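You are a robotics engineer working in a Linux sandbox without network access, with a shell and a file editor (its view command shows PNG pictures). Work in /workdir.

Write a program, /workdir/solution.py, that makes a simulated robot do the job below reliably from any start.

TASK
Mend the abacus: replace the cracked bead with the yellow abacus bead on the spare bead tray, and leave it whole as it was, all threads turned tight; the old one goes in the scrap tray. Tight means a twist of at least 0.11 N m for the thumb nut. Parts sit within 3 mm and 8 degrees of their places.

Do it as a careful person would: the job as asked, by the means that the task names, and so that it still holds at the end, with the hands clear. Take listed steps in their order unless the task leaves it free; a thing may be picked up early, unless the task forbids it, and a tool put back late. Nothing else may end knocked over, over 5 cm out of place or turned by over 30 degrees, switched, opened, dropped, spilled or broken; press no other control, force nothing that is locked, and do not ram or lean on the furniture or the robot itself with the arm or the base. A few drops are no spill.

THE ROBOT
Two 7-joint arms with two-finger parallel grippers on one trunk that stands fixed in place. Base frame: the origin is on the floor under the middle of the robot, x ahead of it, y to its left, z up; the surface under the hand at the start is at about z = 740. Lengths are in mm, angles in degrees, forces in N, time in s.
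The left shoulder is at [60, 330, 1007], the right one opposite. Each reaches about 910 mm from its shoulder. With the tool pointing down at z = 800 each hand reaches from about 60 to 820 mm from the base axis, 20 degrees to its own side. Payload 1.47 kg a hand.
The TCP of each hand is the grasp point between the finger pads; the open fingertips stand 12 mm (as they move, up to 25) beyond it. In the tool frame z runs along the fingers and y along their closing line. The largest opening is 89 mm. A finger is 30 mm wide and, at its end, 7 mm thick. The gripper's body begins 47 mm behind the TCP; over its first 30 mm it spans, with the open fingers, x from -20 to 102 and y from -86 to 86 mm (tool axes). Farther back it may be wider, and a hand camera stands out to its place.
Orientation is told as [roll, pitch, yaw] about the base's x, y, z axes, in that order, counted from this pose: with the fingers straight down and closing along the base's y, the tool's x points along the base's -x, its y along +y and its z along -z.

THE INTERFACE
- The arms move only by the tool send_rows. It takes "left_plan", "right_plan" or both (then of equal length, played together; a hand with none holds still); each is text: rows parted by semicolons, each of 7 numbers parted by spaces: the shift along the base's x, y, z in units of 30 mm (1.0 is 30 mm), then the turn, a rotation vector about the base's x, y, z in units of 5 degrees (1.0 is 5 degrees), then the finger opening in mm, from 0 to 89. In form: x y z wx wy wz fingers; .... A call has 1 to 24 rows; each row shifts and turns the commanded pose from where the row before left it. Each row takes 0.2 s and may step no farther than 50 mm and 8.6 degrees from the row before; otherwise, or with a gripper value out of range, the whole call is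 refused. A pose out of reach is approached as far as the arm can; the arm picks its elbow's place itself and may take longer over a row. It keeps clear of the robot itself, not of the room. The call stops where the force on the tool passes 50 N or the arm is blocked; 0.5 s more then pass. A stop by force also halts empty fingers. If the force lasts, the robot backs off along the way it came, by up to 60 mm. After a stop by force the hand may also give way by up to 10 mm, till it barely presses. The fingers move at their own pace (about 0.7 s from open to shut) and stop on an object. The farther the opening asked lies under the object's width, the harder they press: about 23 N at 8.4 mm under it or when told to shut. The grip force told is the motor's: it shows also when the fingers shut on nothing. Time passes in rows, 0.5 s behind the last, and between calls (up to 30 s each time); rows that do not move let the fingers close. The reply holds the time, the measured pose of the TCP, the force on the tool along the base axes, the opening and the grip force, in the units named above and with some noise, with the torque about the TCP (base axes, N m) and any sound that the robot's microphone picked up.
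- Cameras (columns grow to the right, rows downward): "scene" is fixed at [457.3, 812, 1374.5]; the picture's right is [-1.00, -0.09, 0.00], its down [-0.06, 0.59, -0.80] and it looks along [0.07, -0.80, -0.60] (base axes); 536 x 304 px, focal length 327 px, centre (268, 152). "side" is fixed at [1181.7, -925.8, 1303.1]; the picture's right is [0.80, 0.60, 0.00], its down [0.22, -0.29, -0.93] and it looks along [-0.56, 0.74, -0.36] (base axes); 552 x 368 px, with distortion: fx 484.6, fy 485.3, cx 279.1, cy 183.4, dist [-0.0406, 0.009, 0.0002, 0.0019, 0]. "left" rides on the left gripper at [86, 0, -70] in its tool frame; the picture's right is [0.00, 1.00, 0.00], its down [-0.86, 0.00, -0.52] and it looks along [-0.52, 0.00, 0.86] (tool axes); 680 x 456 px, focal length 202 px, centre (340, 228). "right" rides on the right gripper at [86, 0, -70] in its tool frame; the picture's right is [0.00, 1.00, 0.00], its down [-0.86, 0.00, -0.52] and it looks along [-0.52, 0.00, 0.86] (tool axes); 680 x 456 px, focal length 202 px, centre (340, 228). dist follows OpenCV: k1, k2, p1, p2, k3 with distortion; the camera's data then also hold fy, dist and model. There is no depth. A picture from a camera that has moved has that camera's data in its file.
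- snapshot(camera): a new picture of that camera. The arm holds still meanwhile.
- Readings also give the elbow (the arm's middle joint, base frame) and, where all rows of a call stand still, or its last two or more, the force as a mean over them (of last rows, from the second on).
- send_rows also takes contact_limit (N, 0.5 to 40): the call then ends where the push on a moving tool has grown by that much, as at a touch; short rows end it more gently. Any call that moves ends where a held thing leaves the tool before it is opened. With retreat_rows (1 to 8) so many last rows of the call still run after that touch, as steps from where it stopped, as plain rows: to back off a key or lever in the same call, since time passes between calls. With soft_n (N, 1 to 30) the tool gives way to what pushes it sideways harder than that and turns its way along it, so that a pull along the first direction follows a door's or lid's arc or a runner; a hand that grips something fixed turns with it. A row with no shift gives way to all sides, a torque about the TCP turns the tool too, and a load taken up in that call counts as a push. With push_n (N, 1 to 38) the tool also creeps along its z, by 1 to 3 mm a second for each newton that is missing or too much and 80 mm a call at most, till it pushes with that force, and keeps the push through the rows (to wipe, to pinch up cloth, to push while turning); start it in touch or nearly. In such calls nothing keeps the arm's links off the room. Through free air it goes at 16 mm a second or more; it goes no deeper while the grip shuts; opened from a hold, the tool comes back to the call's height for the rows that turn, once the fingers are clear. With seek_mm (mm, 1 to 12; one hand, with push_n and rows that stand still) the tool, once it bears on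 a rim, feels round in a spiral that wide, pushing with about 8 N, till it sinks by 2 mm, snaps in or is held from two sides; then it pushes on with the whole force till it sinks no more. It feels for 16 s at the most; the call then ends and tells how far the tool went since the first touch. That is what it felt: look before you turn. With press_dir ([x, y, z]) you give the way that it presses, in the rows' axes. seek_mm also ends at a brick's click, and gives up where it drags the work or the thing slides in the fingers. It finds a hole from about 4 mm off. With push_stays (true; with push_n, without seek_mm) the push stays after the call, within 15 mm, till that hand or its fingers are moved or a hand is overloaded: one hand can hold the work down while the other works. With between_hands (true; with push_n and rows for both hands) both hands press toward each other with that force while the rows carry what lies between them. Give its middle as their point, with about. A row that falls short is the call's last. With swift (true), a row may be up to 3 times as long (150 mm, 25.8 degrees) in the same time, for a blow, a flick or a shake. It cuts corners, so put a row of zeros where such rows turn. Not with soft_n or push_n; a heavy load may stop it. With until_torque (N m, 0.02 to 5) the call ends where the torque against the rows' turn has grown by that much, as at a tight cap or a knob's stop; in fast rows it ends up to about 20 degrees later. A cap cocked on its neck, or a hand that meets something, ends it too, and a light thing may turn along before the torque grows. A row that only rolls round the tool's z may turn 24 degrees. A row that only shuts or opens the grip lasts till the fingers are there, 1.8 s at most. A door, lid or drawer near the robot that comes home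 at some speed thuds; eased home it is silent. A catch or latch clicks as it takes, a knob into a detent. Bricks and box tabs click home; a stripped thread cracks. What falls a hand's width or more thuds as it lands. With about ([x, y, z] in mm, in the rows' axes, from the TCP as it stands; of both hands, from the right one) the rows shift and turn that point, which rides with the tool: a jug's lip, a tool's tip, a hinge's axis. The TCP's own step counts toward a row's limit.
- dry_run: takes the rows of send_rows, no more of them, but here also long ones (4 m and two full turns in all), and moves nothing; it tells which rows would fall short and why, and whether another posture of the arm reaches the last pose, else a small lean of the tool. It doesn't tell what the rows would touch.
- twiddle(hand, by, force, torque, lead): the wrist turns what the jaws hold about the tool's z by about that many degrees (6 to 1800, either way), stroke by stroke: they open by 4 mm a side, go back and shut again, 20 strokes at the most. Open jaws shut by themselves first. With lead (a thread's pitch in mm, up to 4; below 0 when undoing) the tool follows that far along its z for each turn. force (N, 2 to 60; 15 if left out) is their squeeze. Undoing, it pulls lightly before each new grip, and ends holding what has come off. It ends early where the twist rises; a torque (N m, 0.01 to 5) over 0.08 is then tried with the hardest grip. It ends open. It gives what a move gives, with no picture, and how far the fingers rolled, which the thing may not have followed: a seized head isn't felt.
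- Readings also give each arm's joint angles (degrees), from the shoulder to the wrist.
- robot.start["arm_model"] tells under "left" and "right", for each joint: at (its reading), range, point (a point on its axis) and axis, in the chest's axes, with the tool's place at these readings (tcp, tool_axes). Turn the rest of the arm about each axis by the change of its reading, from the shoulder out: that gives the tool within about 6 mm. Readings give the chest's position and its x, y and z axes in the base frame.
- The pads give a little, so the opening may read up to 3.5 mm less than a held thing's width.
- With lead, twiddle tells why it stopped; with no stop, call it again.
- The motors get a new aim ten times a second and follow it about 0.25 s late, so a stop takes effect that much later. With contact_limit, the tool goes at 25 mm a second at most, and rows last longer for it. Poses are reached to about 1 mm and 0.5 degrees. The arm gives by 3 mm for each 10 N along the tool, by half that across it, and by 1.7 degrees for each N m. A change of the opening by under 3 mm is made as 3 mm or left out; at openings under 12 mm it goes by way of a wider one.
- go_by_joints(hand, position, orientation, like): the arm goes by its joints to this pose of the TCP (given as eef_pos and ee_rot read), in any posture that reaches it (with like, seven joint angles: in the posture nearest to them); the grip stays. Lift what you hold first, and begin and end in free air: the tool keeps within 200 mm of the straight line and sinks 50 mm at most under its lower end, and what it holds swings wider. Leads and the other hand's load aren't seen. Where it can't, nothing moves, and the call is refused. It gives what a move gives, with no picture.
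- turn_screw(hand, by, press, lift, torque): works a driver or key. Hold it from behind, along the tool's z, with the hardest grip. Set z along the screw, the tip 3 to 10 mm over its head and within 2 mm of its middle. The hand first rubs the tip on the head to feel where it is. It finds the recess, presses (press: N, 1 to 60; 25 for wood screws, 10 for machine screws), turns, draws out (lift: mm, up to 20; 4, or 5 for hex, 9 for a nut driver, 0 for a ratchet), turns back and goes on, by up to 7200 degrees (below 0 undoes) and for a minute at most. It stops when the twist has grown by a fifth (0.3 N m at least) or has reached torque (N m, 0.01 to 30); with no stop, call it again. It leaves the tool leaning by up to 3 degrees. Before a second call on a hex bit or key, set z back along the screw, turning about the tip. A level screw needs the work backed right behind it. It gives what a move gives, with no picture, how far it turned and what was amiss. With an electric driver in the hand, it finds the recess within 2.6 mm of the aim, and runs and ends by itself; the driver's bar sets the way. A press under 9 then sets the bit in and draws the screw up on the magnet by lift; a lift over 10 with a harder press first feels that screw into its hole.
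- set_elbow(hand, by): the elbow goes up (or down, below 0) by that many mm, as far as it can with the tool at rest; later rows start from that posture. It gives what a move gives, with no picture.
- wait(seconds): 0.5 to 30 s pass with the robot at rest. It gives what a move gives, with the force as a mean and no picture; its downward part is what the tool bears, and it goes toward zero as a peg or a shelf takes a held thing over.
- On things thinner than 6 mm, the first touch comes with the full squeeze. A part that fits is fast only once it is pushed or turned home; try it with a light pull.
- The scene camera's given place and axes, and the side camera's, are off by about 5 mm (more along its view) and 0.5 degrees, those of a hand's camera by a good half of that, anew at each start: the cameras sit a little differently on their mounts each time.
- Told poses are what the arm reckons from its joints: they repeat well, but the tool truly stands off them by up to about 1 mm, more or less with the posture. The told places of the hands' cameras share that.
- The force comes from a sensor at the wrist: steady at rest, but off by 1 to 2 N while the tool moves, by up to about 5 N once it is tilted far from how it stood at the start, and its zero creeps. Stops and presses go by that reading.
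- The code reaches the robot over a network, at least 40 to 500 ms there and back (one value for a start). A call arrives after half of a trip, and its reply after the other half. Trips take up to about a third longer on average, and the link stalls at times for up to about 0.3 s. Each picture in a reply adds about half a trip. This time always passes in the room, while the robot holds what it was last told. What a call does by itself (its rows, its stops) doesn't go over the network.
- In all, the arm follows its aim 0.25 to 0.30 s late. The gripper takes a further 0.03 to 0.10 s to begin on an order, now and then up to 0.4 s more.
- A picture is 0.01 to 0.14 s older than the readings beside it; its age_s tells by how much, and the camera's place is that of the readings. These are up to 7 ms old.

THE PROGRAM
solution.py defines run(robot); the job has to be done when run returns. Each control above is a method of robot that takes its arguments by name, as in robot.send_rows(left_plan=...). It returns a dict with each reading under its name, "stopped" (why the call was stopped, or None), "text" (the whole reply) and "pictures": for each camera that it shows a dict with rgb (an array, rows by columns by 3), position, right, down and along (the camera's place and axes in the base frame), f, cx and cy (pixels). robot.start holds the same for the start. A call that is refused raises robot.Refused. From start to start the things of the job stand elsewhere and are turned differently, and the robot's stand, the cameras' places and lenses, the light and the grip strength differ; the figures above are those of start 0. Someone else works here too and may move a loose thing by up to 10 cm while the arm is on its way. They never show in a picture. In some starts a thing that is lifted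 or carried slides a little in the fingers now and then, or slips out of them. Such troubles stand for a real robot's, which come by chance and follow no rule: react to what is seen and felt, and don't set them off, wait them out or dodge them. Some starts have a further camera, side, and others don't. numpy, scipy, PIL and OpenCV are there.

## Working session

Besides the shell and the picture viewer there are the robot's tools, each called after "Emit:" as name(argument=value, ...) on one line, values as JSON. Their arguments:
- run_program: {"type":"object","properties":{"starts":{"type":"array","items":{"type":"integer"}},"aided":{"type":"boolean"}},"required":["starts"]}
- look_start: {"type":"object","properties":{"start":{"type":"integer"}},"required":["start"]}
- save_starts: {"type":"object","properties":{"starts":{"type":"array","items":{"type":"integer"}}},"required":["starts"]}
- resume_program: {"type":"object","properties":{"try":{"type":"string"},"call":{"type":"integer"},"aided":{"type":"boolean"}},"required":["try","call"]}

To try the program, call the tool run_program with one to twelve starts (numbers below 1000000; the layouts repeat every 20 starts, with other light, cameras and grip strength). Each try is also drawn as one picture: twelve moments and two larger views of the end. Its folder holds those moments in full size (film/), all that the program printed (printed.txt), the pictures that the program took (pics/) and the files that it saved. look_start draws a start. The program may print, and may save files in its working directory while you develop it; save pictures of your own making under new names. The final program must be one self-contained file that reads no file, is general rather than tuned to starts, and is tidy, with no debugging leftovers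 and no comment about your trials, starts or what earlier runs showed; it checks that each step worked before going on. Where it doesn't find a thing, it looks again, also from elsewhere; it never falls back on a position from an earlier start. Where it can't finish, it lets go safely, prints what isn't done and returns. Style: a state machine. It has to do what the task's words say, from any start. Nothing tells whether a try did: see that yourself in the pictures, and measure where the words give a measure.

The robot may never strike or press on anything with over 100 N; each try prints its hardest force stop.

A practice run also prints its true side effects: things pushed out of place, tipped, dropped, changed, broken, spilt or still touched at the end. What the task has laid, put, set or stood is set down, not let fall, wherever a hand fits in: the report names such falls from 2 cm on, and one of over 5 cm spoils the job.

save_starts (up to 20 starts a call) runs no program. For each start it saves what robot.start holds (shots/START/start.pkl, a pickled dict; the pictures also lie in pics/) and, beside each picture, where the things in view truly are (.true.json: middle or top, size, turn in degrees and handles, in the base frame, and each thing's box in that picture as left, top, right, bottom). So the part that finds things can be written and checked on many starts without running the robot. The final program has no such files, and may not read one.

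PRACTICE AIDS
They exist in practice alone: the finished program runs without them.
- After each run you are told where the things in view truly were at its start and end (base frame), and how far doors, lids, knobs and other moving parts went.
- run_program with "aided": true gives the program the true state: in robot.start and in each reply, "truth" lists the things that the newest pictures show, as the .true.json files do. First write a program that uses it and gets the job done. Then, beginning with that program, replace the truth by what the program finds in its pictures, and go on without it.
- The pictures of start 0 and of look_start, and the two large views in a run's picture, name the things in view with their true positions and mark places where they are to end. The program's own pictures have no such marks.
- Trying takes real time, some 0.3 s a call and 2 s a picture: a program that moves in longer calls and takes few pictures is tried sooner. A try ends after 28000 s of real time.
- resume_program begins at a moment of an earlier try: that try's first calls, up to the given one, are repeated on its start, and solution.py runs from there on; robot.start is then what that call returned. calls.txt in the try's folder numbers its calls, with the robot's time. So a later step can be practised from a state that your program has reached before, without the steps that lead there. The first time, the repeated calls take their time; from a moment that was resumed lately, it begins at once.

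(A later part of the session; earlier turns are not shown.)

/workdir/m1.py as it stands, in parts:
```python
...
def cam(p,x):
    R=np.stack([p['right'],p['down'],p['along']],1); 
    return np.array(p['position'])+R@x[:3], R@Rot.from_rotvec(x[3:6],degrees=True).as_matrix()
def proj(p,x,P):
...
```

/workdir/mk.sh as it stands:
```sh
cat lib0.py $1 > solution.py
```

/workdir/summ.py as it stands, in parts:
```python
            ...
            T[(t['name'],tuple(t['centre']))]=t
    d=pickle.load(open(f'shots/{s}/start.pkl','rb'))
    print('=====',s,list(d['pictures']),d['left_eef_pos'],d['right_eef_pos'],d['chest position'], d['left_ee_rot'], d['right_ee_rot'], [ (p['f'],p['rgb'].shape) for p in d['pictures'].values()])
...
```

View /workdir/v/a.png

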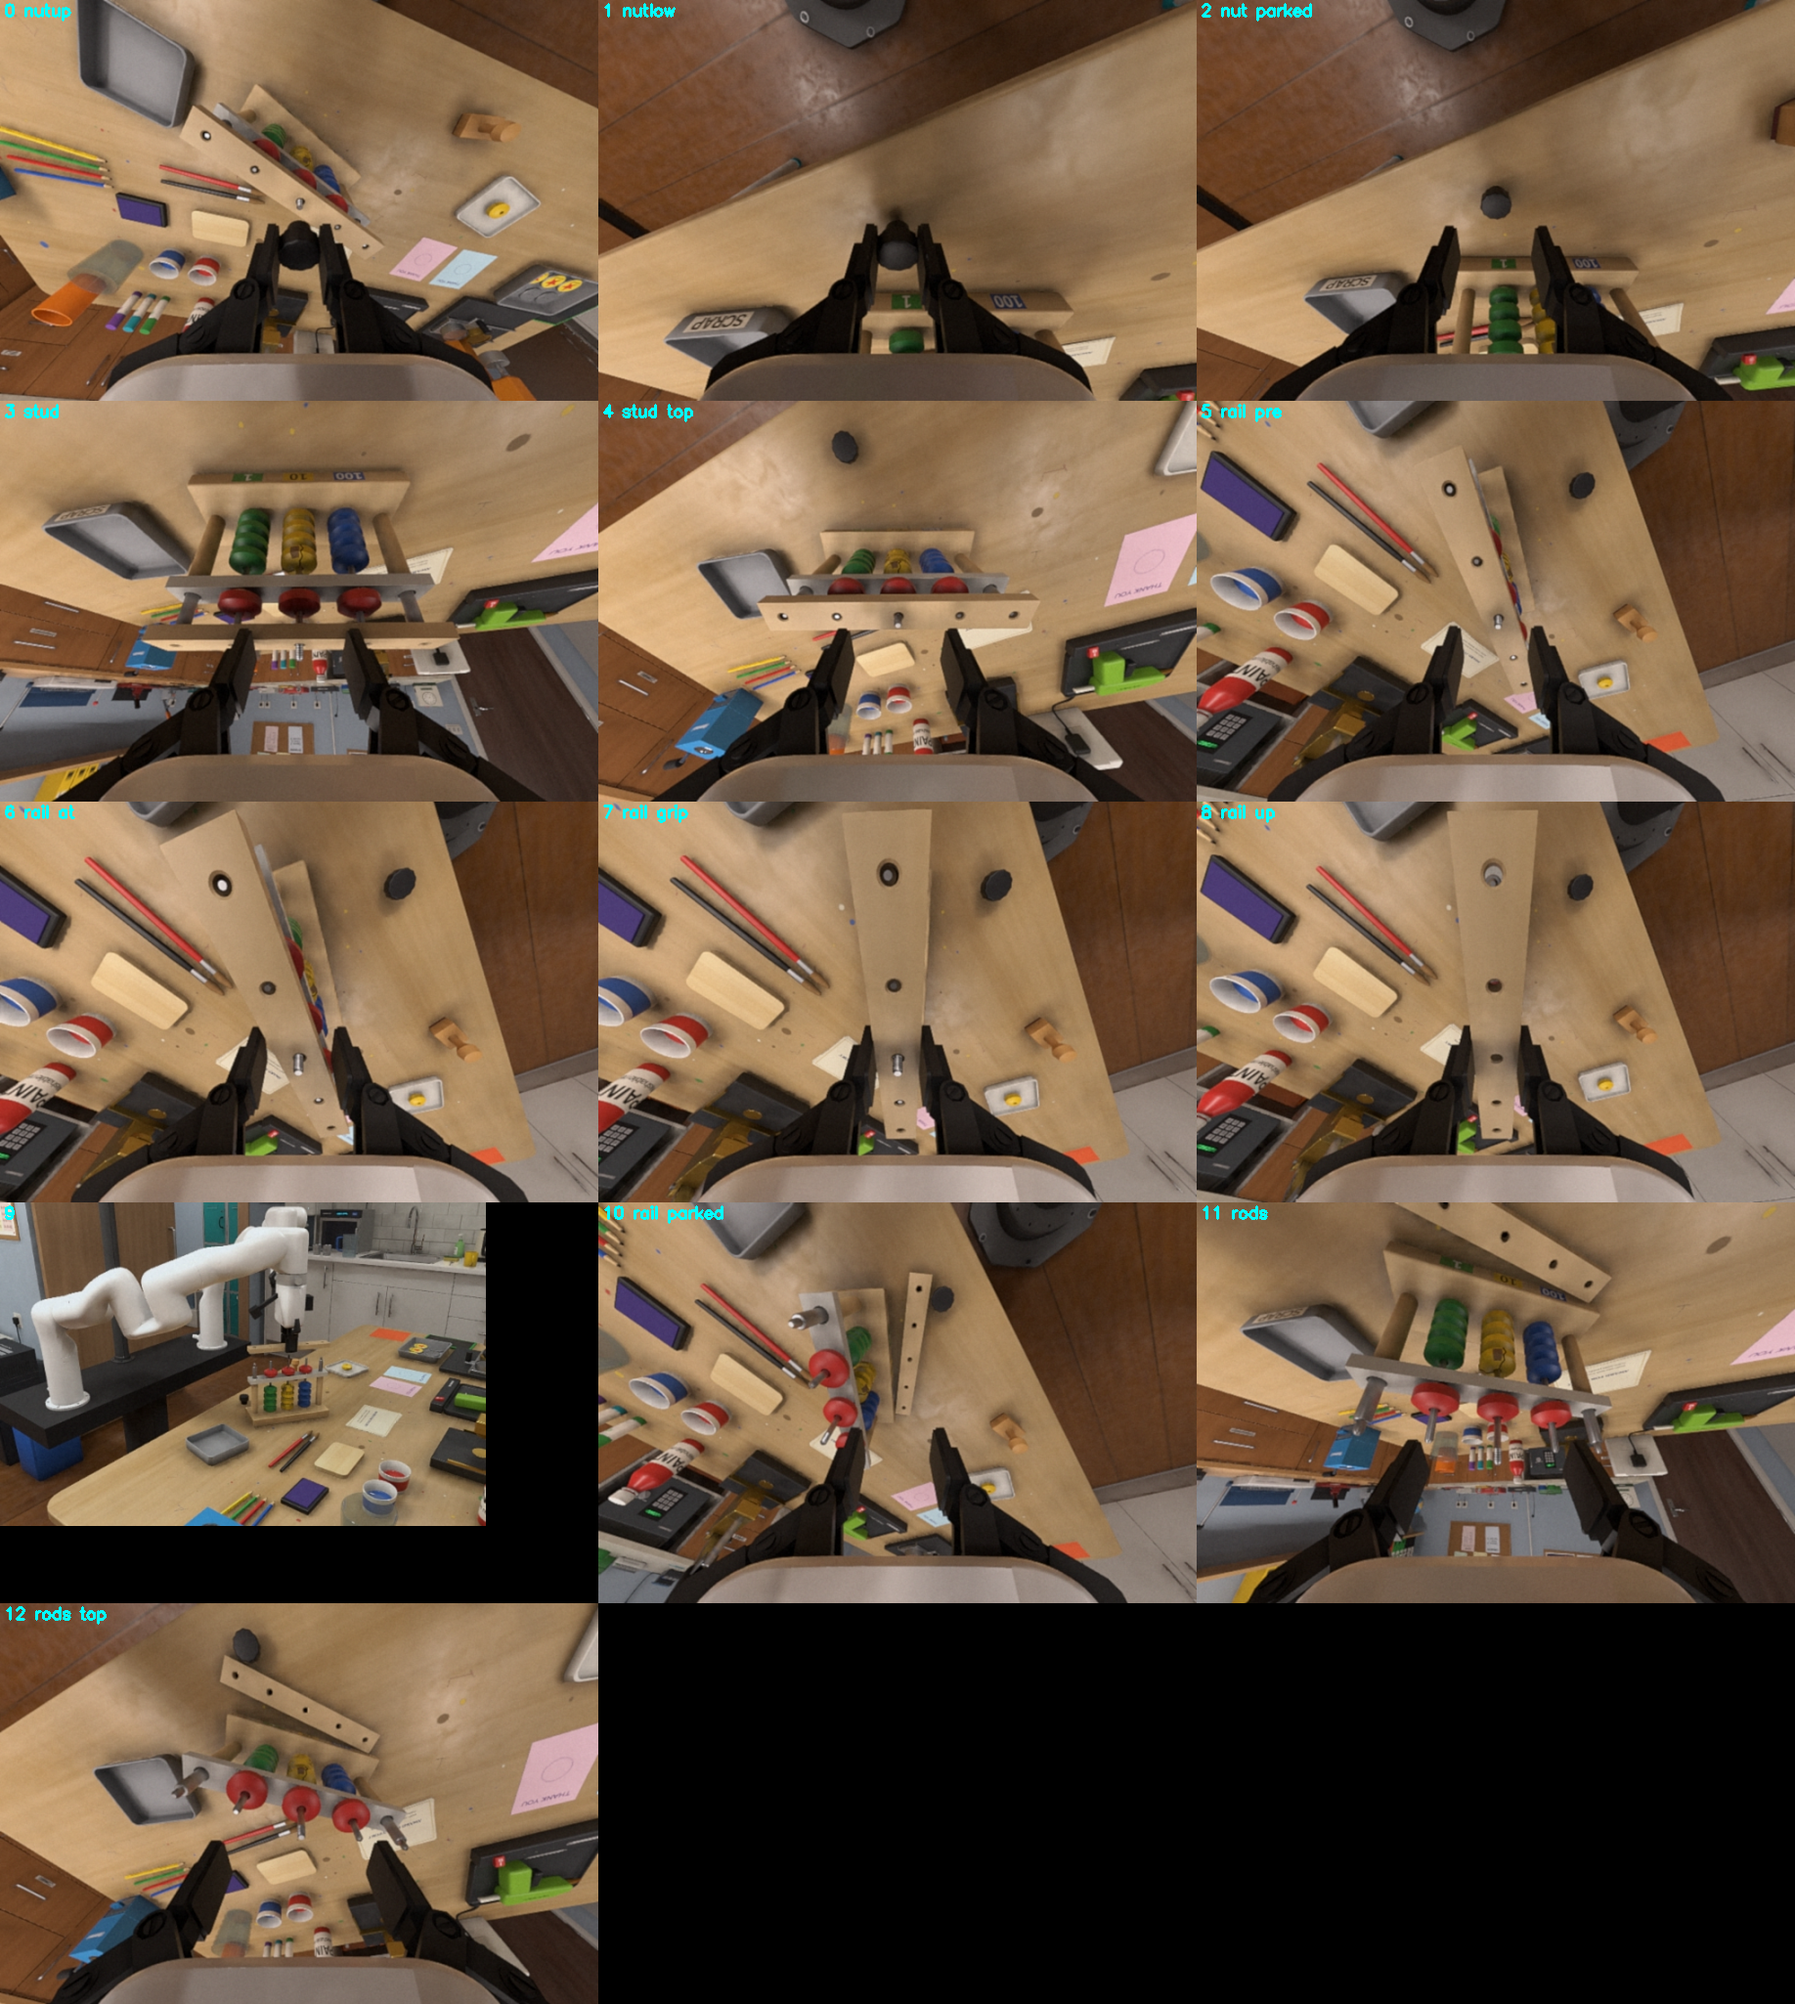

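```bash
cd /workdir; python3 - <<'E'
import pickle,cv2,numpy as np
S=pickle.load(open('runs/005_start0/shots.pkl','rb')); S4=pickle.load(open('runs/004_start0/shots.pkl','rb'))
def cr(s,x,y,w,h,k): return cv2.resize(np.ascontiguousarray(s['pic']['rgb'][y:y+h,x:x+w]),None,fx=k,fy=k,interpolation=cv2.INTER_CUBIC)
a=np.hstack([cr(S[3],300,210,80,100,6),cr(S[7],290,40,80,100,6),cr(S[8],295,40,80,100,6),cr(S4[1],292,65,80,100,6)])
b=cr(S[11],160,180,320,120,6)
c=cr(S[12],170,160,320,130,6)
cv2.imwrite('v/a.png',np.vstack([a,b,c])[...,::-1])
E
```

```text
(no output)
```

View /workdir/v/a.png

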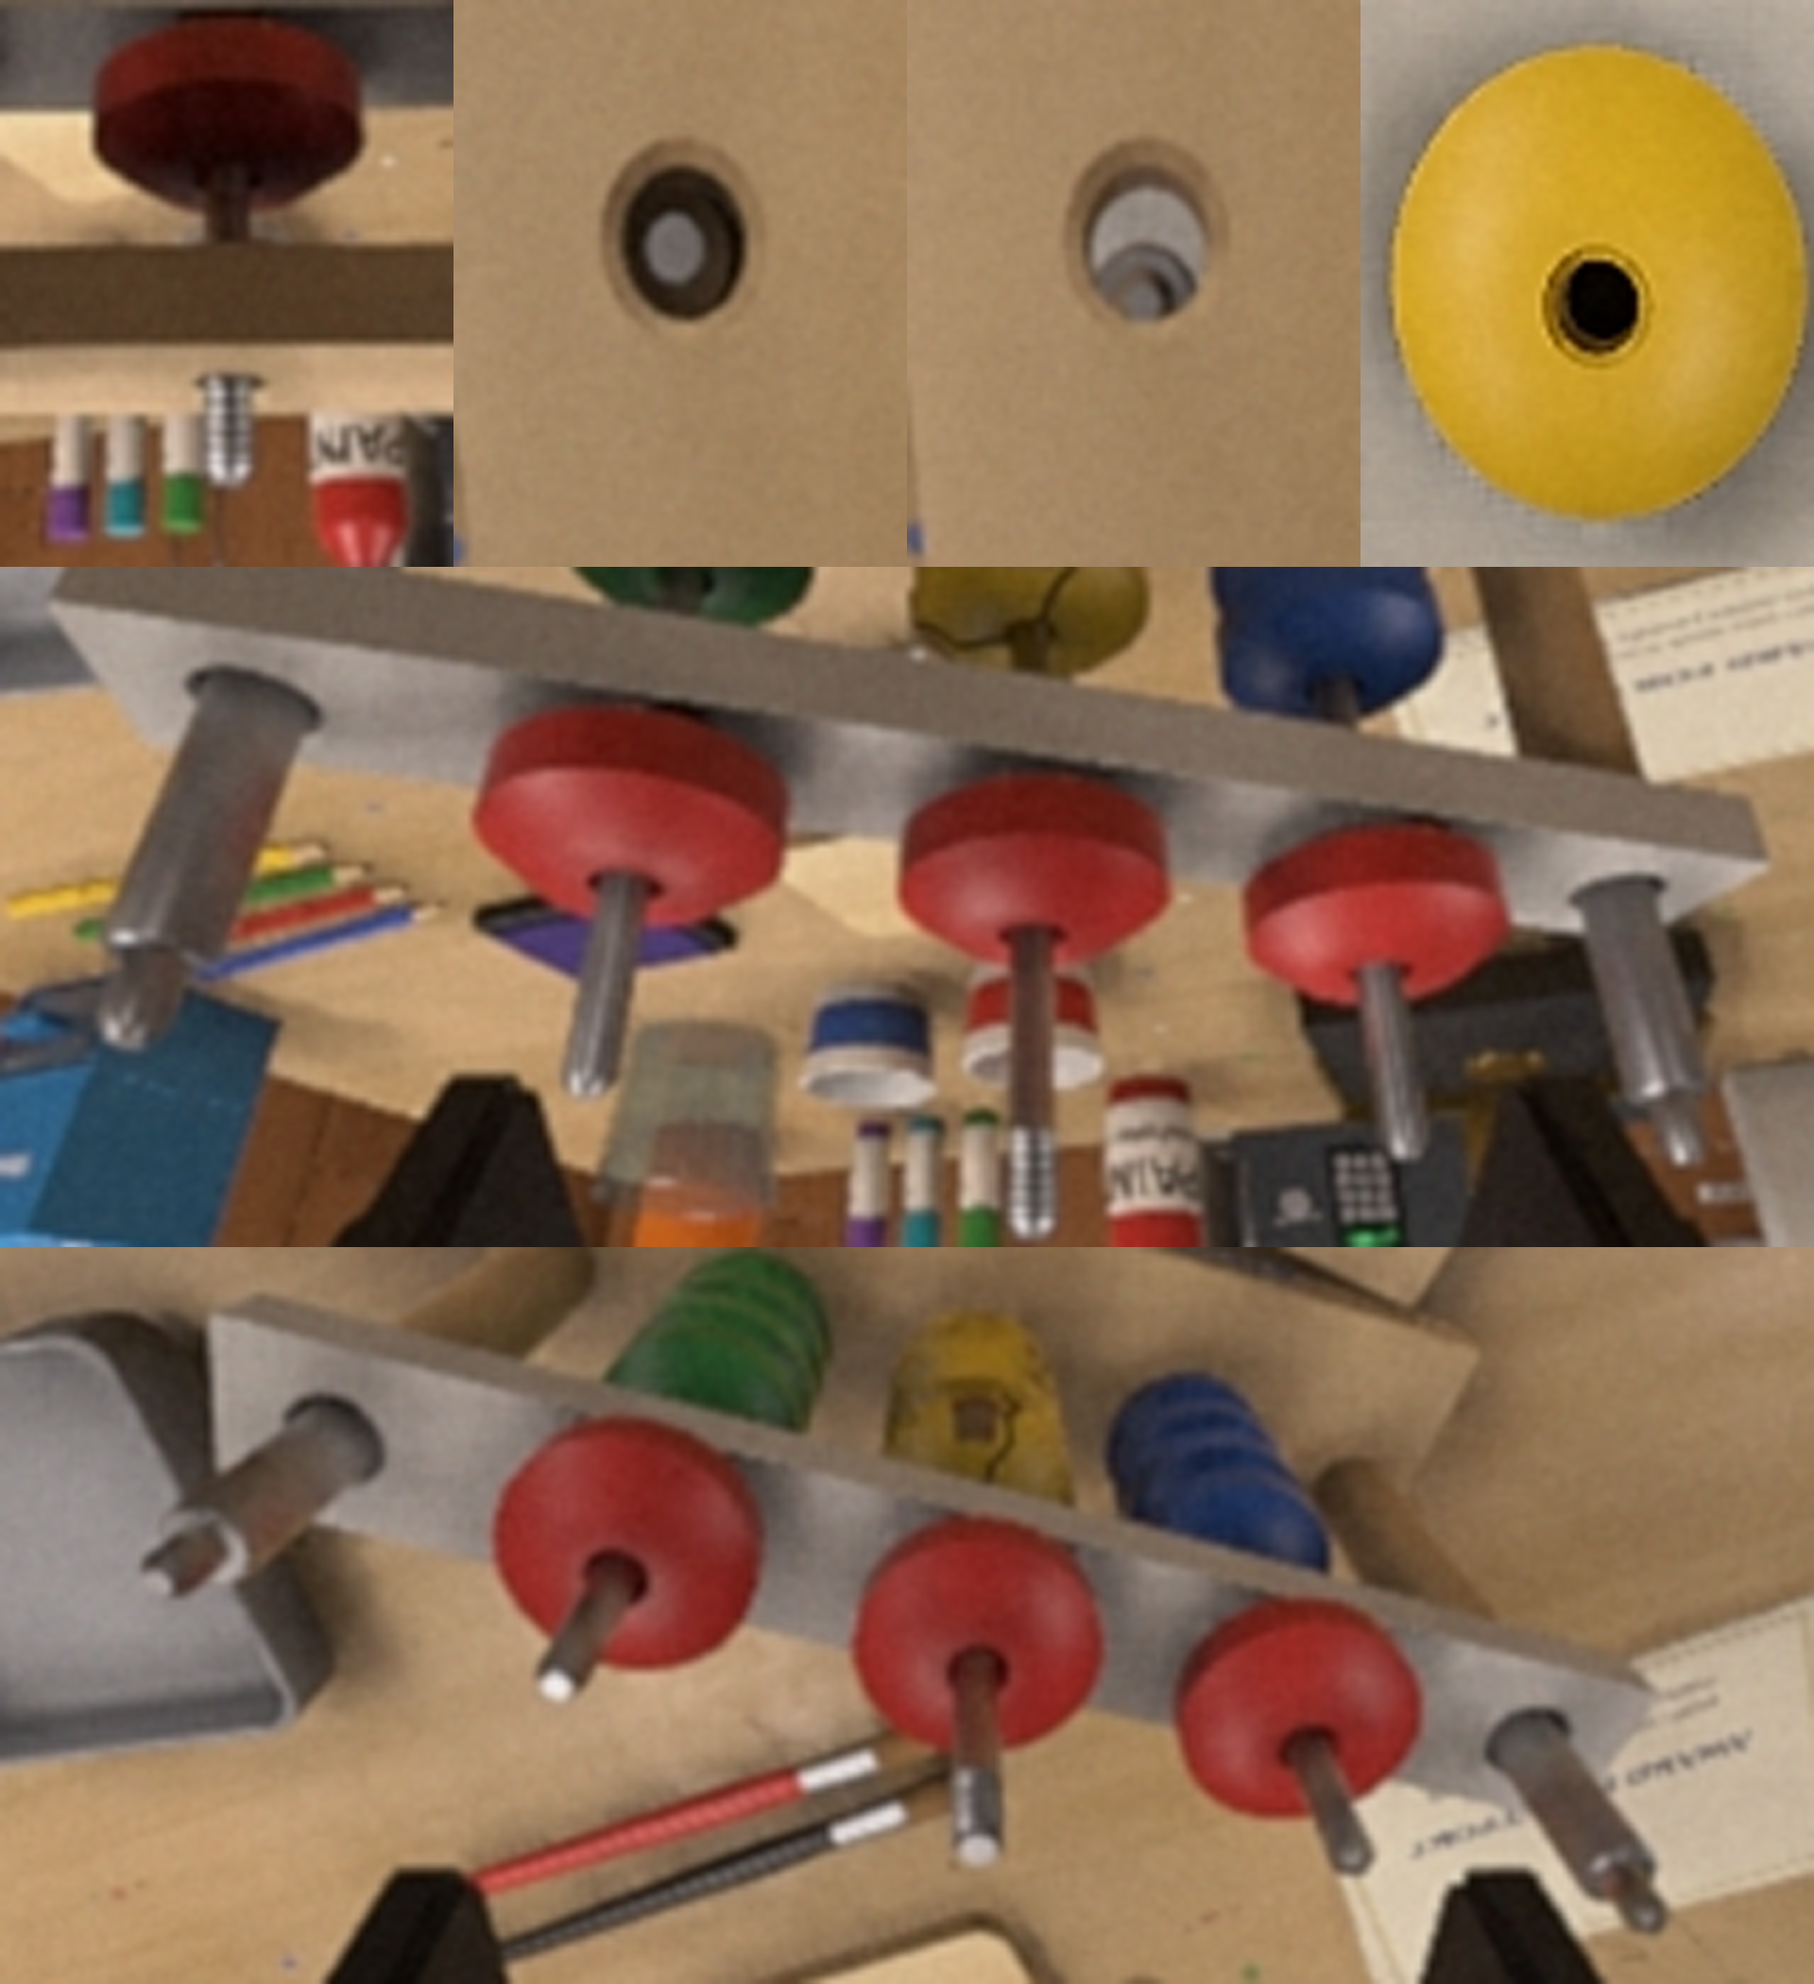

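```bash
cd /workdir; cat > ortho.py <<'E'
import pickle,cv2,numpy as np,json,glob
def proj(p,P):
    R=np.stack([p['right'],p['down'],p['along']],1); q=(P-p['position'])@R
    x=q[...,0]/q[...,2]; y=q[...,1]/q[...,2]
    if 'dist' in p:
        k1,k2,p1,p2,k3=p['dist']; r2=x*x+y*y; g=1+k1*r2+k2*r2*r2
        x,y=x*g+2*p1*x*y+p2*(r2+2*x*x), y*g+p1*(r2+2*y*y)+2*p2*x*y
    return np.where(q[...,2]>0,p['cx']+p['f']*x,-9), p['cy']+p.get('fy',p['f'])*y
xs=np.arange(950,200,-2.); ys=np.arange(600,-600,-2.)
X,Y=np.meshgrid(xs,ys,indexing='ij'); P=np.stack([X,Y,np.full_like(X,740)],-1)
for part in (0,1):
  out=[]
  for s in range(part*10,part*10+10):
    d=pickle.load(open(f'shots/{s}/start.pkl','rb'))
    im=None
    for c in ('scene','side','left','right'):
        p=d['pictures'][c]; u,v=proj(p,P)
        w=cv2.remap(p['rgb'],(u-.5).astype('f4'),(v-.5).astype('f4'),cv2.INTER_LINEAR)
        m=(u>1)&(v>1)&(u<p['rgb'].shape[1]-1)&(v<p['rgb'].shape[0]-1)
        if im is None: im=w; M=m
        else: im[~M]=w[~M]; M|=m
    px=lambda x,y:(int((600-y)/2),int((950-x)/2))
    for sy,col in((330,(255,0,0)),(-330,(0,0,255))):
        cv2.circle(im,px(60,sy),350,col,1)
    for y in range(-500,600,100):
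        for x in range(300,950,100): cv2.circle(im,px(x,y),1,(0,255,255) if y else (255,255,255),-1)
    cv2.putText(im,str(s),(4,24),0,0.9,(0,255,255),2)
    out.append(im)
  out+= [np.zeros_like(im)]*2
  cv2.imwrite(f'v/{"ab"[part]}.png',np.vstack([np.hstack(out[i*3:i*3+3]) for i in range(4)])[...,::-1])
E
python3 ortho.py
```

```text
(no output)
```

View /workdir/v/a.png

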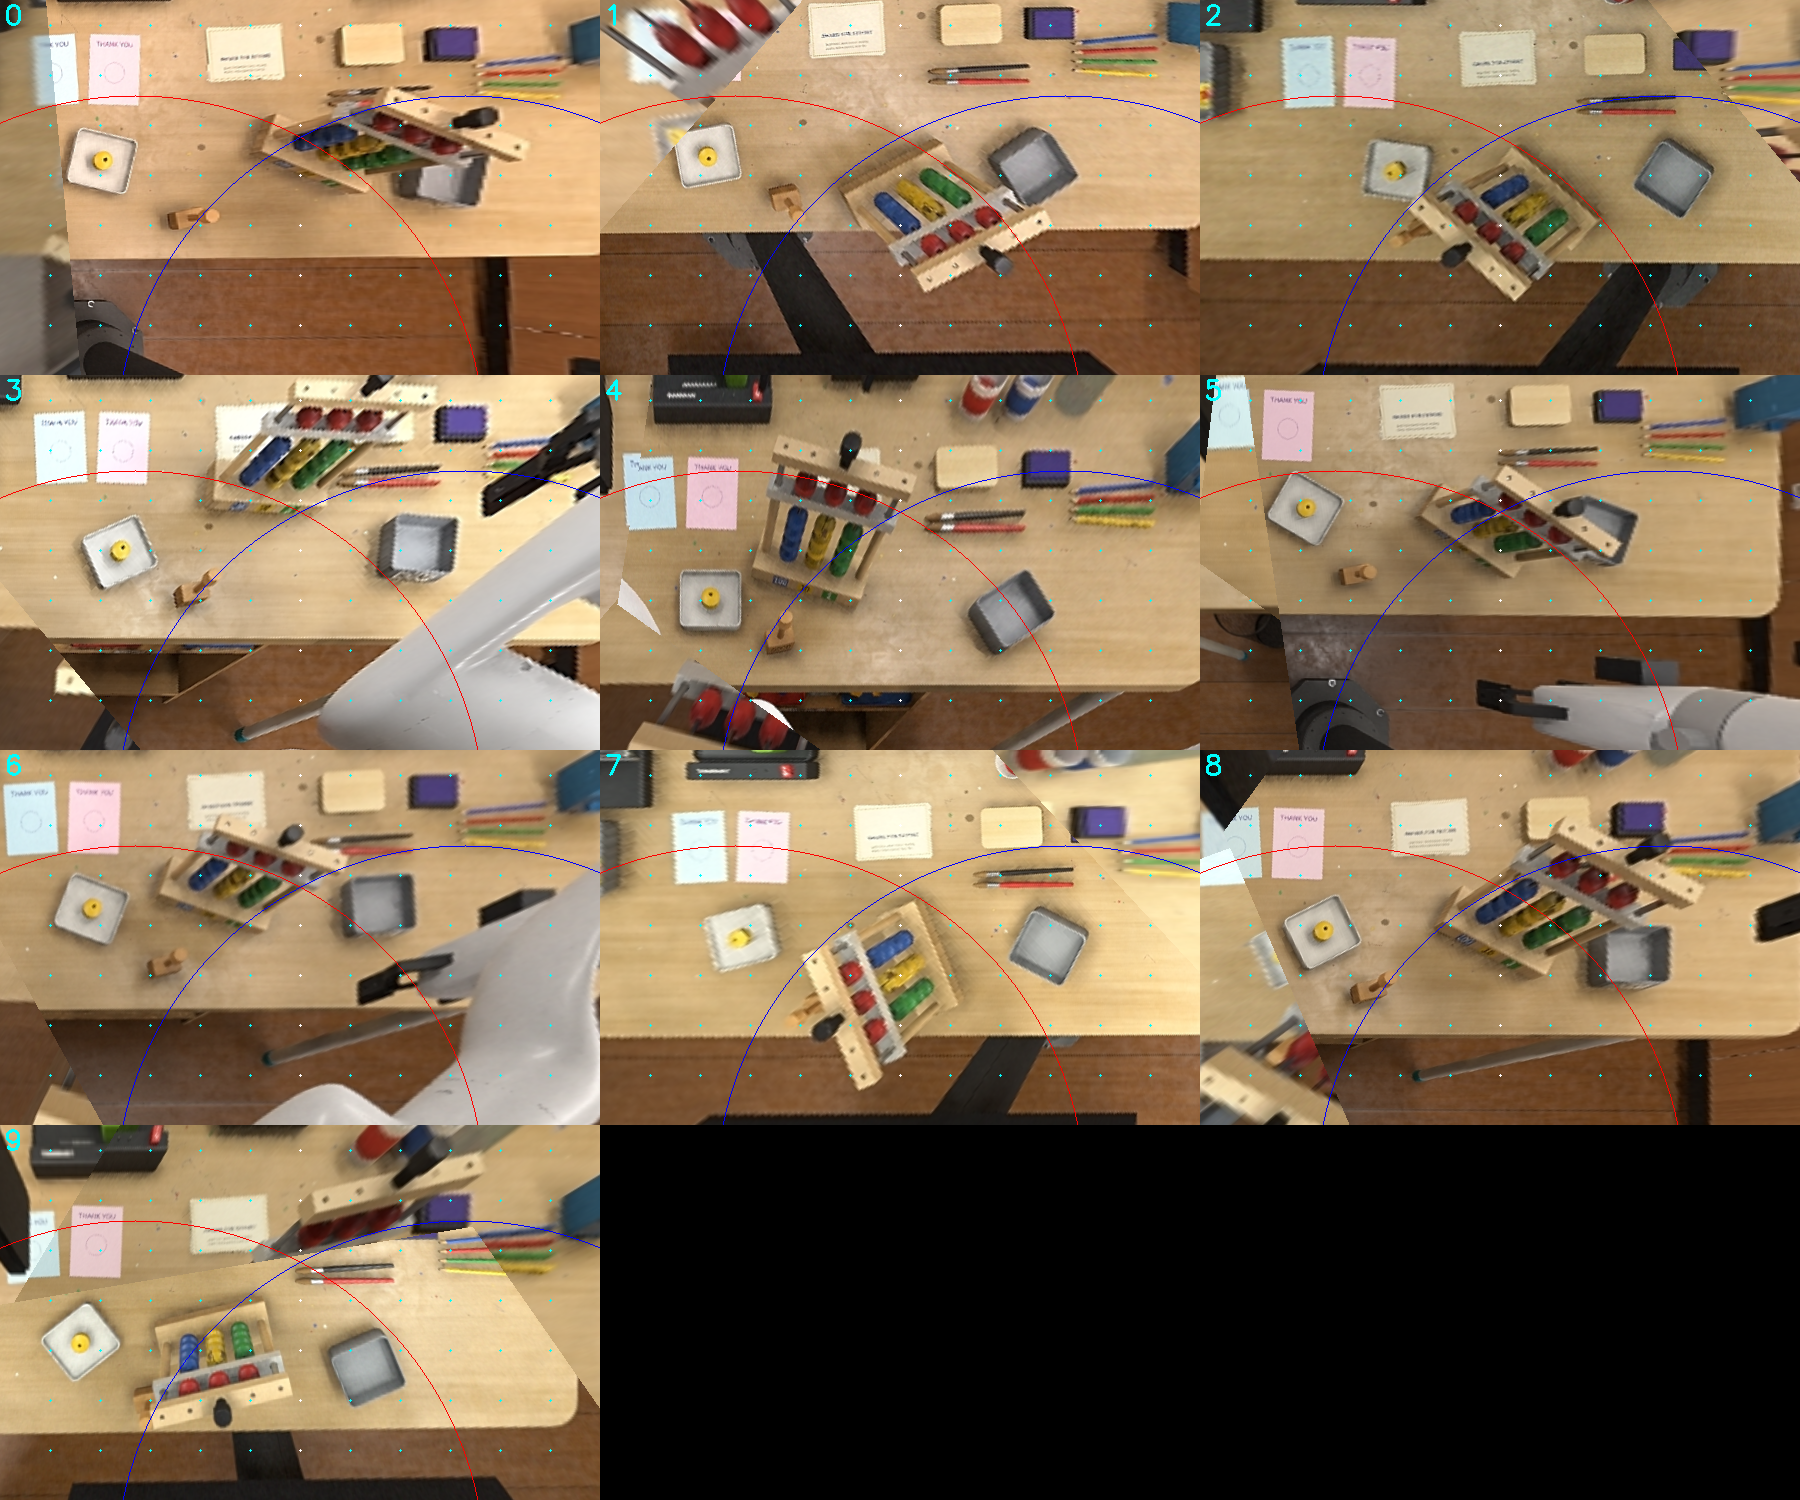

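View /workdir/v/b.png

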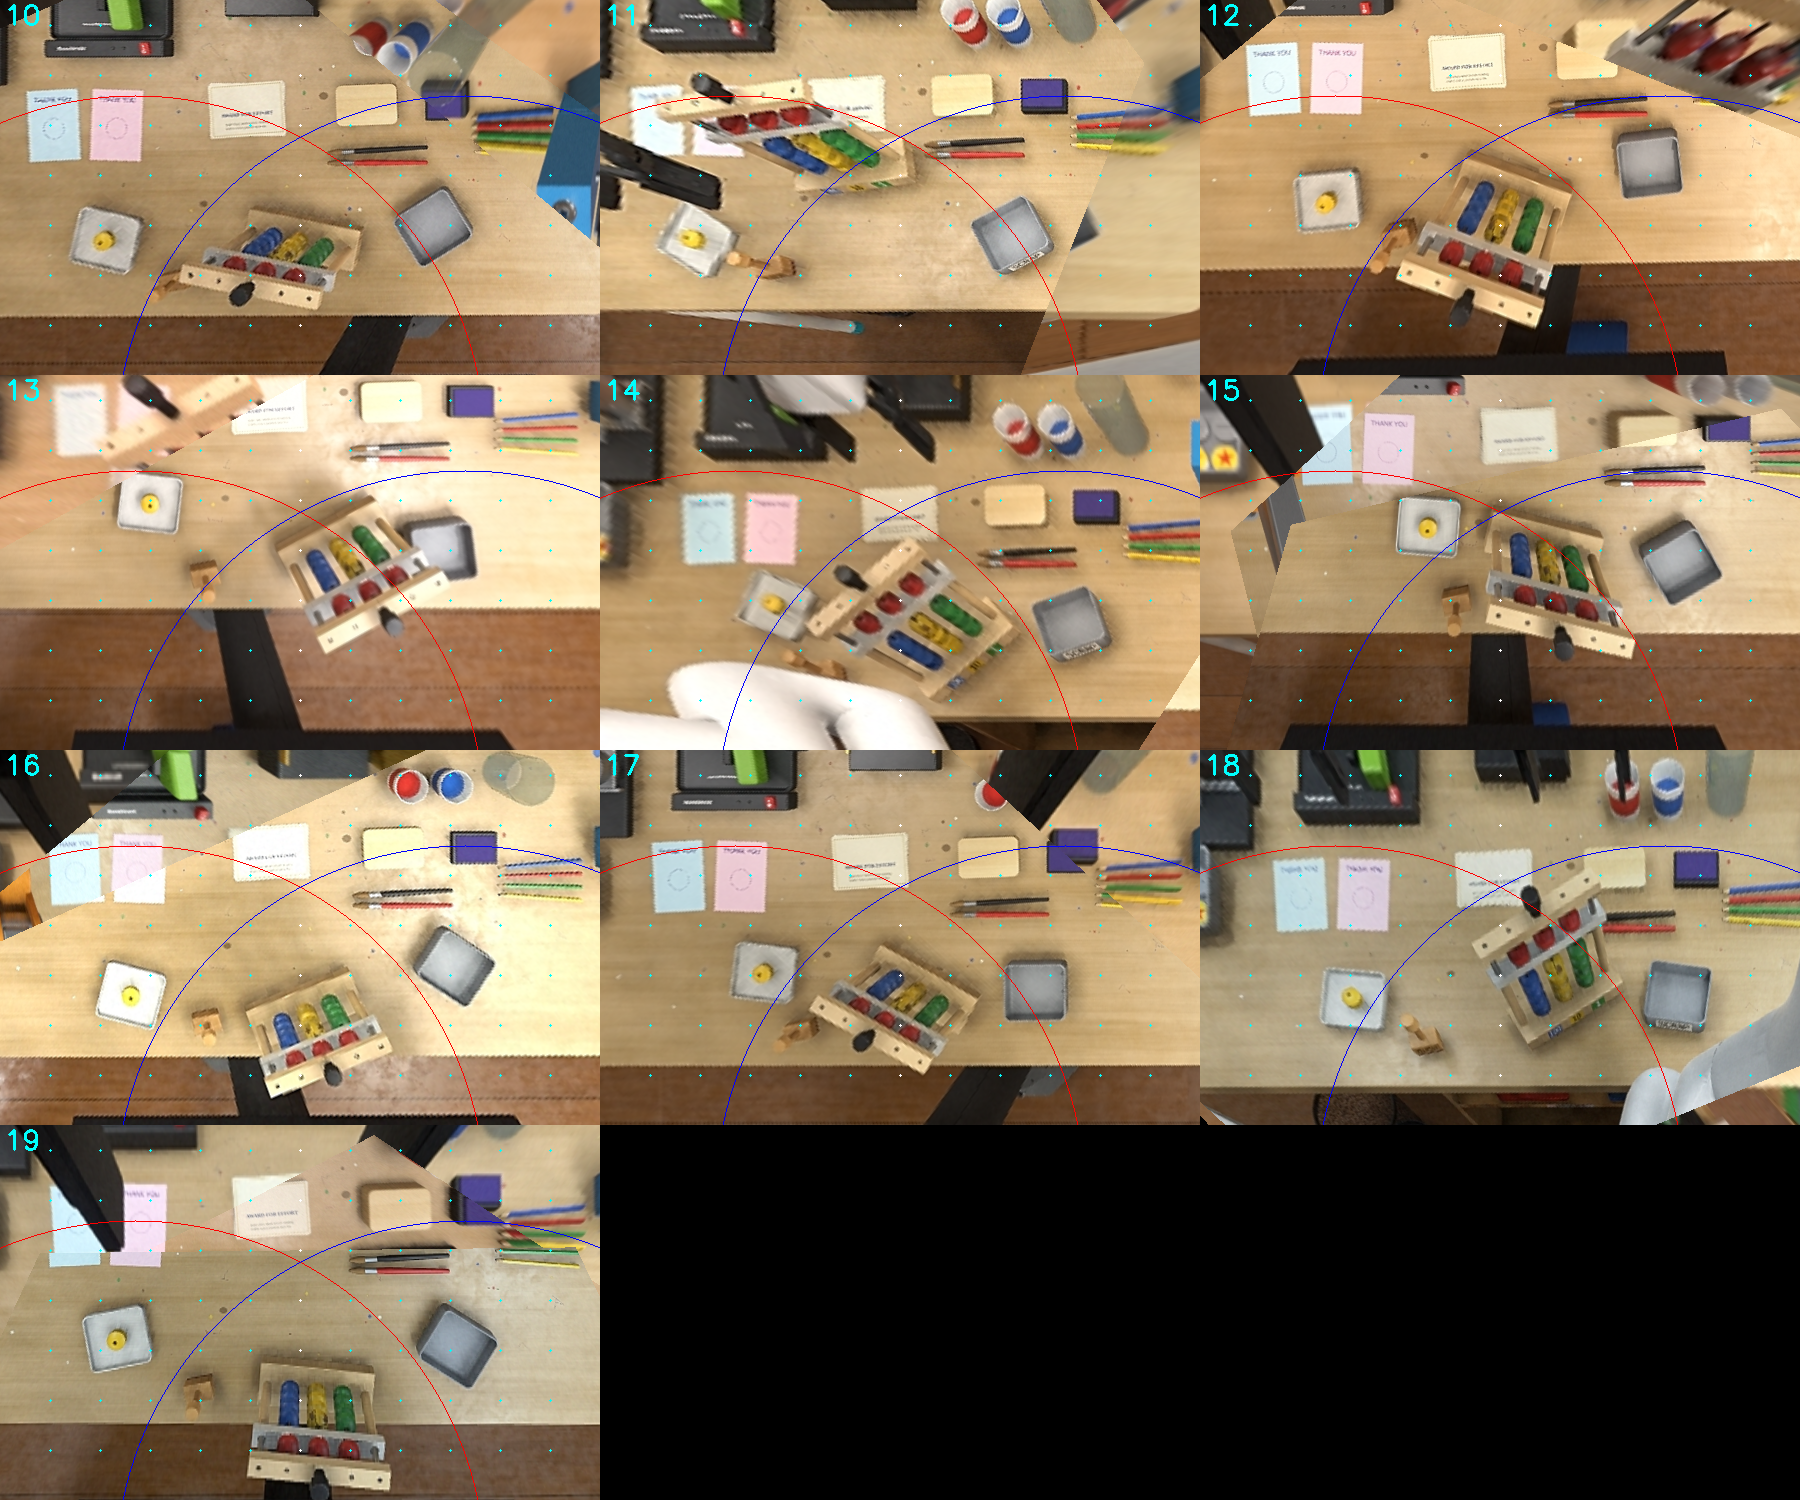

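```bash
cd /workdir; cat > lib0.py <<'E'
import numpy as np, pickle
from scipy.spatial.transform import Rotation as Rot
R0=np.diag([-1.,1,-1])
SH={'left':np.array([60.,330,1007]),'right':np.array([60.,-330,1007])}
def rpy2R(r): return Rot.from_euler('xyz',r,degrees=True).as_matrix()@R0
def toolR(hd,tilt=0.):
    return Rot.from_euler('ZY',[hd,-tilt],degrees=True).as_matrix()@np.diag([1.,-1,-1])
def wrap(a): return (a+180)%360-180
class Bot:
    def __init__(s,robot):
        s.r=robot; s.last=robot.start; s.grip={h:89 if robot.start[h+'_finger_gap']>85 else (0 if robot.start[h+'_finger_force']>5 else robot.start[h+'_finger_gap']) for h in('left','right')}; s.shots=[]
    def pose(s,h): return np.array(s.last[h+'_eef_pos'],float), rpy2R(s.last[h+'_ee_rot'])
    def armdir(s,h,p): d=p-SH[h]; return np.degrees(np.arctan2(d[1],d[0]))
    def ht(s,h):
        p,R=s.pose(h); hd=np.degrees(np.arctan2(R[0,1],-R[1,1])); j7=s.last[h+'_joint angles'][6]
        g=s.armdir(h,p)+(j7 if h=='left' else -j7); hd=g+wrap(hd-g)
        return hd,np.degrees(np.arcsin(R[2,0]))
    def call(s,name,**k):
        r=getattr(s.r,name)(**k)
        s.last={**s.last,**r}
        return r
    def show(s,h,tag=''):
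        l=s.last; hd,t=s.ht(h)
        print(tag,'t',l['clock'],'p',l[h+'_eef_pos'],'hd %.1f tilt %.1f'%(hd,t),'F',l[h+'_contact_force'],'T',l[h+'_wrist_torque'],'gap',l[h+'_finger_gap'],l[h+'_finger_force'],'j',l[h+'_joint angles'],'stop',(l['stopped'] or '')[:90])
    def move(s,h,p,hd=None,tilt=None,grip=None,step=40,rstep=8,**k):
        p0,Ra=s.pose(h); h0,t0=s.ht(h)
        keep=hd is None and tilt is None
        hd=h0 if hd is None else hd; tilt=t0 if tilt is None else tilt
        if grip is not None: s.grip[h]=grip
        d=np.array(p,float)-p0
        n=int(max(1,np.ceil(np.linalg.norm(d)/step),np.ceil(np.hypot(hd-h0,tilt-t0)/rstep)))
        rows=[]
        for i in range(1,n+1):
            Rb=Ra if keep else toolR(h0+(hd-h0)*i/n,t0+(tilt-t0)*i/n); w=Rot.from_matrix(Rb@Ra.T).as_rotvec(degrees=True); Ra=Rb
            rows.append(' '.join('%.4f'%v for v in [*(d/n/30),*(w/5),s.grip[h]]))
        while rows:
            r=s.call('send_rows',**{h+'_plan':';'.join(rows[:24])},**k); rows=rows[24:]
            if r['stopped']: print('STOP',r['stopped'][:100]); return r
        e=np.linalg.norm(s.pose(h)[0]-p); h1,t1=s.ht(h)
        if e>3 or abs(h1-hd)>2: s.show(h,'SHORT'); s.save(); raise SystemError('short')
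        return r
    def fine(s,h,p,hd,tilt=0):
        for i in range(3):
            s.move(h,p,hd,tilt); e=s.pose(h)[0]-p; print('   fine',e.round(2),np.round(np.array(s.ht(h))-[hd,tilt],2))
            if np.abs(e).max()<0.25: break
    def still(s,h,grip=None,n=1,**k):
        if grip is not None: s.grip[h]=grip
        return s.call('send_rows',**{h+'_plan':';'.join(['0 0 0 0 0 0 %g'%s.grip[h]]*n)},**k)
    def weigh(s,h,tag=''):
        s.call('wait',seconds=1.0); print(tag,'mean',s.last[h+'_mean force'],s.last[h+'_eef_pos'])
    def snap(s,cam,tag=''):
        r=s.call('snapshot',camera=cam); p=r['pictures'][cam]
        s.shots.append(dict(tag=tag,cam=cam,pic=p,read={k:v for k,v in s.last.items() if k not in('pictures','arm_model')}))
        return p
    def save(s): pickle.dump(s.shots,open('shots.pkl','wb'))
E
cat > e4.py <<'E'
def run(robot):
    b=Bot(robot); h='right'
    c=np.array([633.7,-12.6,0]); yaw=-22.2
    f=np.array([np.cos(np.radians(yaw)),np.sin(np.radians(yaw)),0]); l=np.array([-f[1],f[0],0])
    W=lambda u,v,z: c+u*l+v*f+[0,0,z]
    Z=lambda p,z: np.array([p[0],p[1],z],float)
    p,R=b.pose(h); b.show(h)
    b.move(h,p+[0,0,20])
    def park(xy,hd,ztouch,tag):
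        b.move(h,Z(xy,975),hd,0); b.move(h,Z(xy,ztouch+12)); b.snap(h,tag+' low')
        b.move(h,Z(xy,ztouch-6),step=1.5,contact_limit=3); b.show(h,tag+' down')
        b.still(h,grip=52); b.move(h,Z(xy,830)); b.snap(h,tag+' parked'); b.move(h,Z(xy,975))
    park([480,-480],0,772,'nut')
    hd=yaw+90
    def take(u,z,tag,g):
        b.move(h,W(u,0,965),hd,0,grip=g); b.snap(h,tag+' pre'); b.fine(h,W(u,0,965),hd)
        b.move(h,W(u,0,z),step=5,contact_limit=4); b.show(h,tag+' at'); b.weigh(h); b.snap(h,tag+' at')
        b.still(h,grip=0); b.show(h,tag+' grip'); b.snap(h,tag+' grip')
        b.move(h,W(u,0,965),step=4,contact_limit=6); b.show(h,tag+' up'); b.weigh(h); b.snap(h,tag+' up')
    take(0,925,'rail',45); park([470,-290],90,767,'rail')
    take(0,894,'red0',50); park([550,-480],0,768,'red0')
    take(50,894,'red+',50); park([620,-480],0,768,'red+')
    take(-50,894,'red-',50); park([560,-400],0,768,'red-')
    take(0,880,'beam',45); park([470,-50],90,766,'beam')
    th=35; g=np.array([-8.9,0,20.7]); hd=yaw; off=toolR(hd,th)@g
    b.move(h,W(0,0,945)-off,hd,th,grip=43); b.snap(h,'cr pre'); b.fine(h,W(0,0,945)-off,hd,th)
    b.move(h,W(0,0,855)-off,step=5,contact_limit=4); b.show(h); b.snap(h,'cr mid')
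    b.move(h,W(0,0,826)-off,step=3,contact_limit=4); b.show(h); b.snap(h,'cr at'); b.snap('side')
    b.still(h,grip=0); b.show(h,'cr grip'); b.snap(h,'cr grip')
    b.move(h,W(0,0,945)-off,step=4,contact_limit=6); b.show(h,'cr up'); b.weigh(h); b.snap(h,'cr up')
    b.save()
E
sh mk.sh e4.py
```

```text
(no output)
```

Emit:
resume_program(try="004_start0", call=44, aided=true)

```text
start 0: the program crashed; ended at 316 s after 52 calls; force stops 0; side effects: none; picture: runs/006_start0/film.png
truly, at the start (base frame, mm): abacus base middle [633.0, -12.0, 830.0], turned -112.0 degrees; blue abacus bead middle [652.0, 34.0, 773.0], turned -112.0 degrees; blue abacus bead middle [652.0, 34.0, 791.0], turned -112.0 degrees; blue abacus bead middle [652.0, 34.0, 809.0], turned -112.0 degrees; blue abacus bead middle [652.0, 34.0, 827.0], turned -112.0 degrees; yellow abacus bead middle [633.0, -12.0, 773.0], turned -112.0 degrees; yellow abacus bead middle [633.0, -12.0, 791.0], turned -112.0 degrees; yellow abacus bead middle [633.0, -12.0, 809.0], turned -112.0 degrees; yellow abacus bead middle [624.0, 404.0, 753.0], turned -104.0 degrees; green abacus bead middle [614.0, -58.0, 773.0], turned -112.0 degrees; green abacus bead middle [614.0, -58.0, 791.0], turned -112.0 degrees; green abacus bead middle [614.0, -58.0, 809.0], turned -112.0 degrees; green abacus bead middle [614.0, -58.0, 827.0], turned -112.0 degrees; abacus beam middle [633.0, -12.0, 860.0], turned -112.0 degrees; red abacus bead middle [652.0, 34.0, 875.0], turned -112.0 degrees; red abacus bead middle [633.0, -12.0, 875.0], turned -112.0 degrees
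truly, at the end (base frame, mm): abacus base middle [634.0, -13.0, 830.0], turned -112.0 degrees; blue abacus bead middle [652.0, 33.0, 773.0], turned -112.0 degrees; blue abacus bead middle [652.0, 33.0, 791.0], turned -112.0 degrees; blue abacus bead middle [652.0, 33.0, 809.0], turned -112.0 degrees; blue abacus bead middle [652.0, 33.0, 827.0], turned -112.0 degrees; yellow abacus bead middle [634.0, -13.0, 773.0], turned -112.0 degrees; yellow abacus bead middle [634.0, -13.0, 791.0], turned -112.0 degrees; yellow abacus bead middle [634.0, -13.0, 809.0], turned -112.0 degrees; yellow abacus bead middle [624.0, 404.0, 753.0], turned -104.0 degrees; green abacus bead middle [616.0, -60.0, 773.0], turned -112.0 degrees; green abacus bead middle [616.0, -60.0, 791.0], turned -112.0 degrees; green abacus bead middle [616.0, -60.0, 809.0], turned -112.0 degrees; green abacus bead middle [616.0, -60.0, 827.0], turned -112.0 degrees; abacus beam middle [634.0, -13.0, 860.0], turned -112.0 degrees; red abacus bead middle [652.0, 34.0, 875.0], turned -111.0 degrees; red abacus bead middle [552.0, -481.0, 749.0], turned -180.0 degrees
3, -0.5] T [-0.05, -0.05, 0.0] gap 27.9 23.0 j [16.1, 41.6, 22.6, 60.4, -15.0, 80.4, -31.6] stop 
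 mean [-0.21, 0.4, -0.13] [633.9, -12.7, 965.3]
STOP stopped in row 10 (right hand): the force on the tool changed by as much as was asked; the commanded
rail down t 272.9 p [471.2, -289.9, 766.6] hd 90.2 tilt -0.0 F [-0.5, 0.4, 0.3] T [-0.16, -0.07, 0.01] gap 27.9 23.1 j [-13.7, 12.6, 18.4, 140.8, -8.5, 27.6, -78.4] stop stopped in row 10 (right hand): the force on the tool changed by as much as was asked; the
   fine [-0.5 -0.5 -1. ] [ 0.1 -0.1]
   fine [0.6 0.7 0.4] [0.1 0.4]
   fine [ 0.8 -0.4 -0.7] [-0.5 -0.4]
red0 at t 288.5 p [632.1, -12.5, 894.0] hd 67.4 tilt -0.4 F [-0.3, 0.3, 0.1] T [-0.04, -0.04, 0.01] gap 51.7 0.0 j [14.1, 43.5, 23.7, 69.4, -17.0, 70.9, -29.8] stop 
 mean [-0.38, 0.24, 0.03] [632.1, -12.6, 894.0]
red0 grip t 292.2 p [632.5, -12.9, 894.2] hd 67.4 tilt -0.3 F [1.4, -0.5, 0.4] T [-0.09, -0.06, 0.01] gap 34.0 22.9 j [14.1, 43.4, 23.7, 69.5, -17.0, 70.8, -29.8] stop 
red0 up t 296.9 p [633.9, -13.0, 964.0] hd 67.4 tilt -0.3 F [-0.5, 0.2, 0.0] T [-0.04, -0.09, 0.01] gap 34.0 22.7 j [15.7, 42.6, 23.8, 59.1, -16.0, 81.7, -31.2] stop 
 mean [-0.43, 0.2, 0.12] [634.0, -13.1, 964.2]
STOP stopped in row 11 (right hand): the force on the tool changed by as much as was asked; the commanded
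red0 down t 307.4 p [551.1, -479.8, 767.9] hd 0.2 tilt 0.1 F [-0.5, 0.2, 0.3] T [-0.04, -0.08, 0.01] gap 34.0 23.1 j [-22.0, 25.9, 5.1, 118.6, -4.0, 35.6, -14.4] stop stopped in row 11 (right hand): the force on the tool changed by as much as was asked; the
SHORT t 316.0 p [651.6, 27.5, 966.7] hd 67.2 tilt 0.0 F [0.0, 0.1, 0.5] T [-0.02, 0.0, 0.01] gap 51.7 0.0 j [27.6, 63.6, 21.0, 19.5, -19.1, 97.9, -32.6] stop 
Traceback (most recent call last):
  File "solution.py", line 77, in run
    take(50,894,'red+',50); park([620,-480],0,768,'red+')
    ~~~~^^^^^^^^^^^^^^^^^^
  File "solution.py", line 71, in take
    b.move(h,W(u,0,965),hd,0,grip=g); b.snap(h,tag+' pre'); b.fine(h,W(u,0,965),hd)
    ~~~~~~^^^^^^^^^^^^^^^^^^^^^^^^^^
  File "solution.py", line 40, in move
    if e>3 or abs(h1-hd)>2: s.show(h,'SHORT'); s.save(); raise SystemError('short')
                                                         ^^^^^^^^^^^^^^^^^^^^^^^^^^
SystemError: short
```

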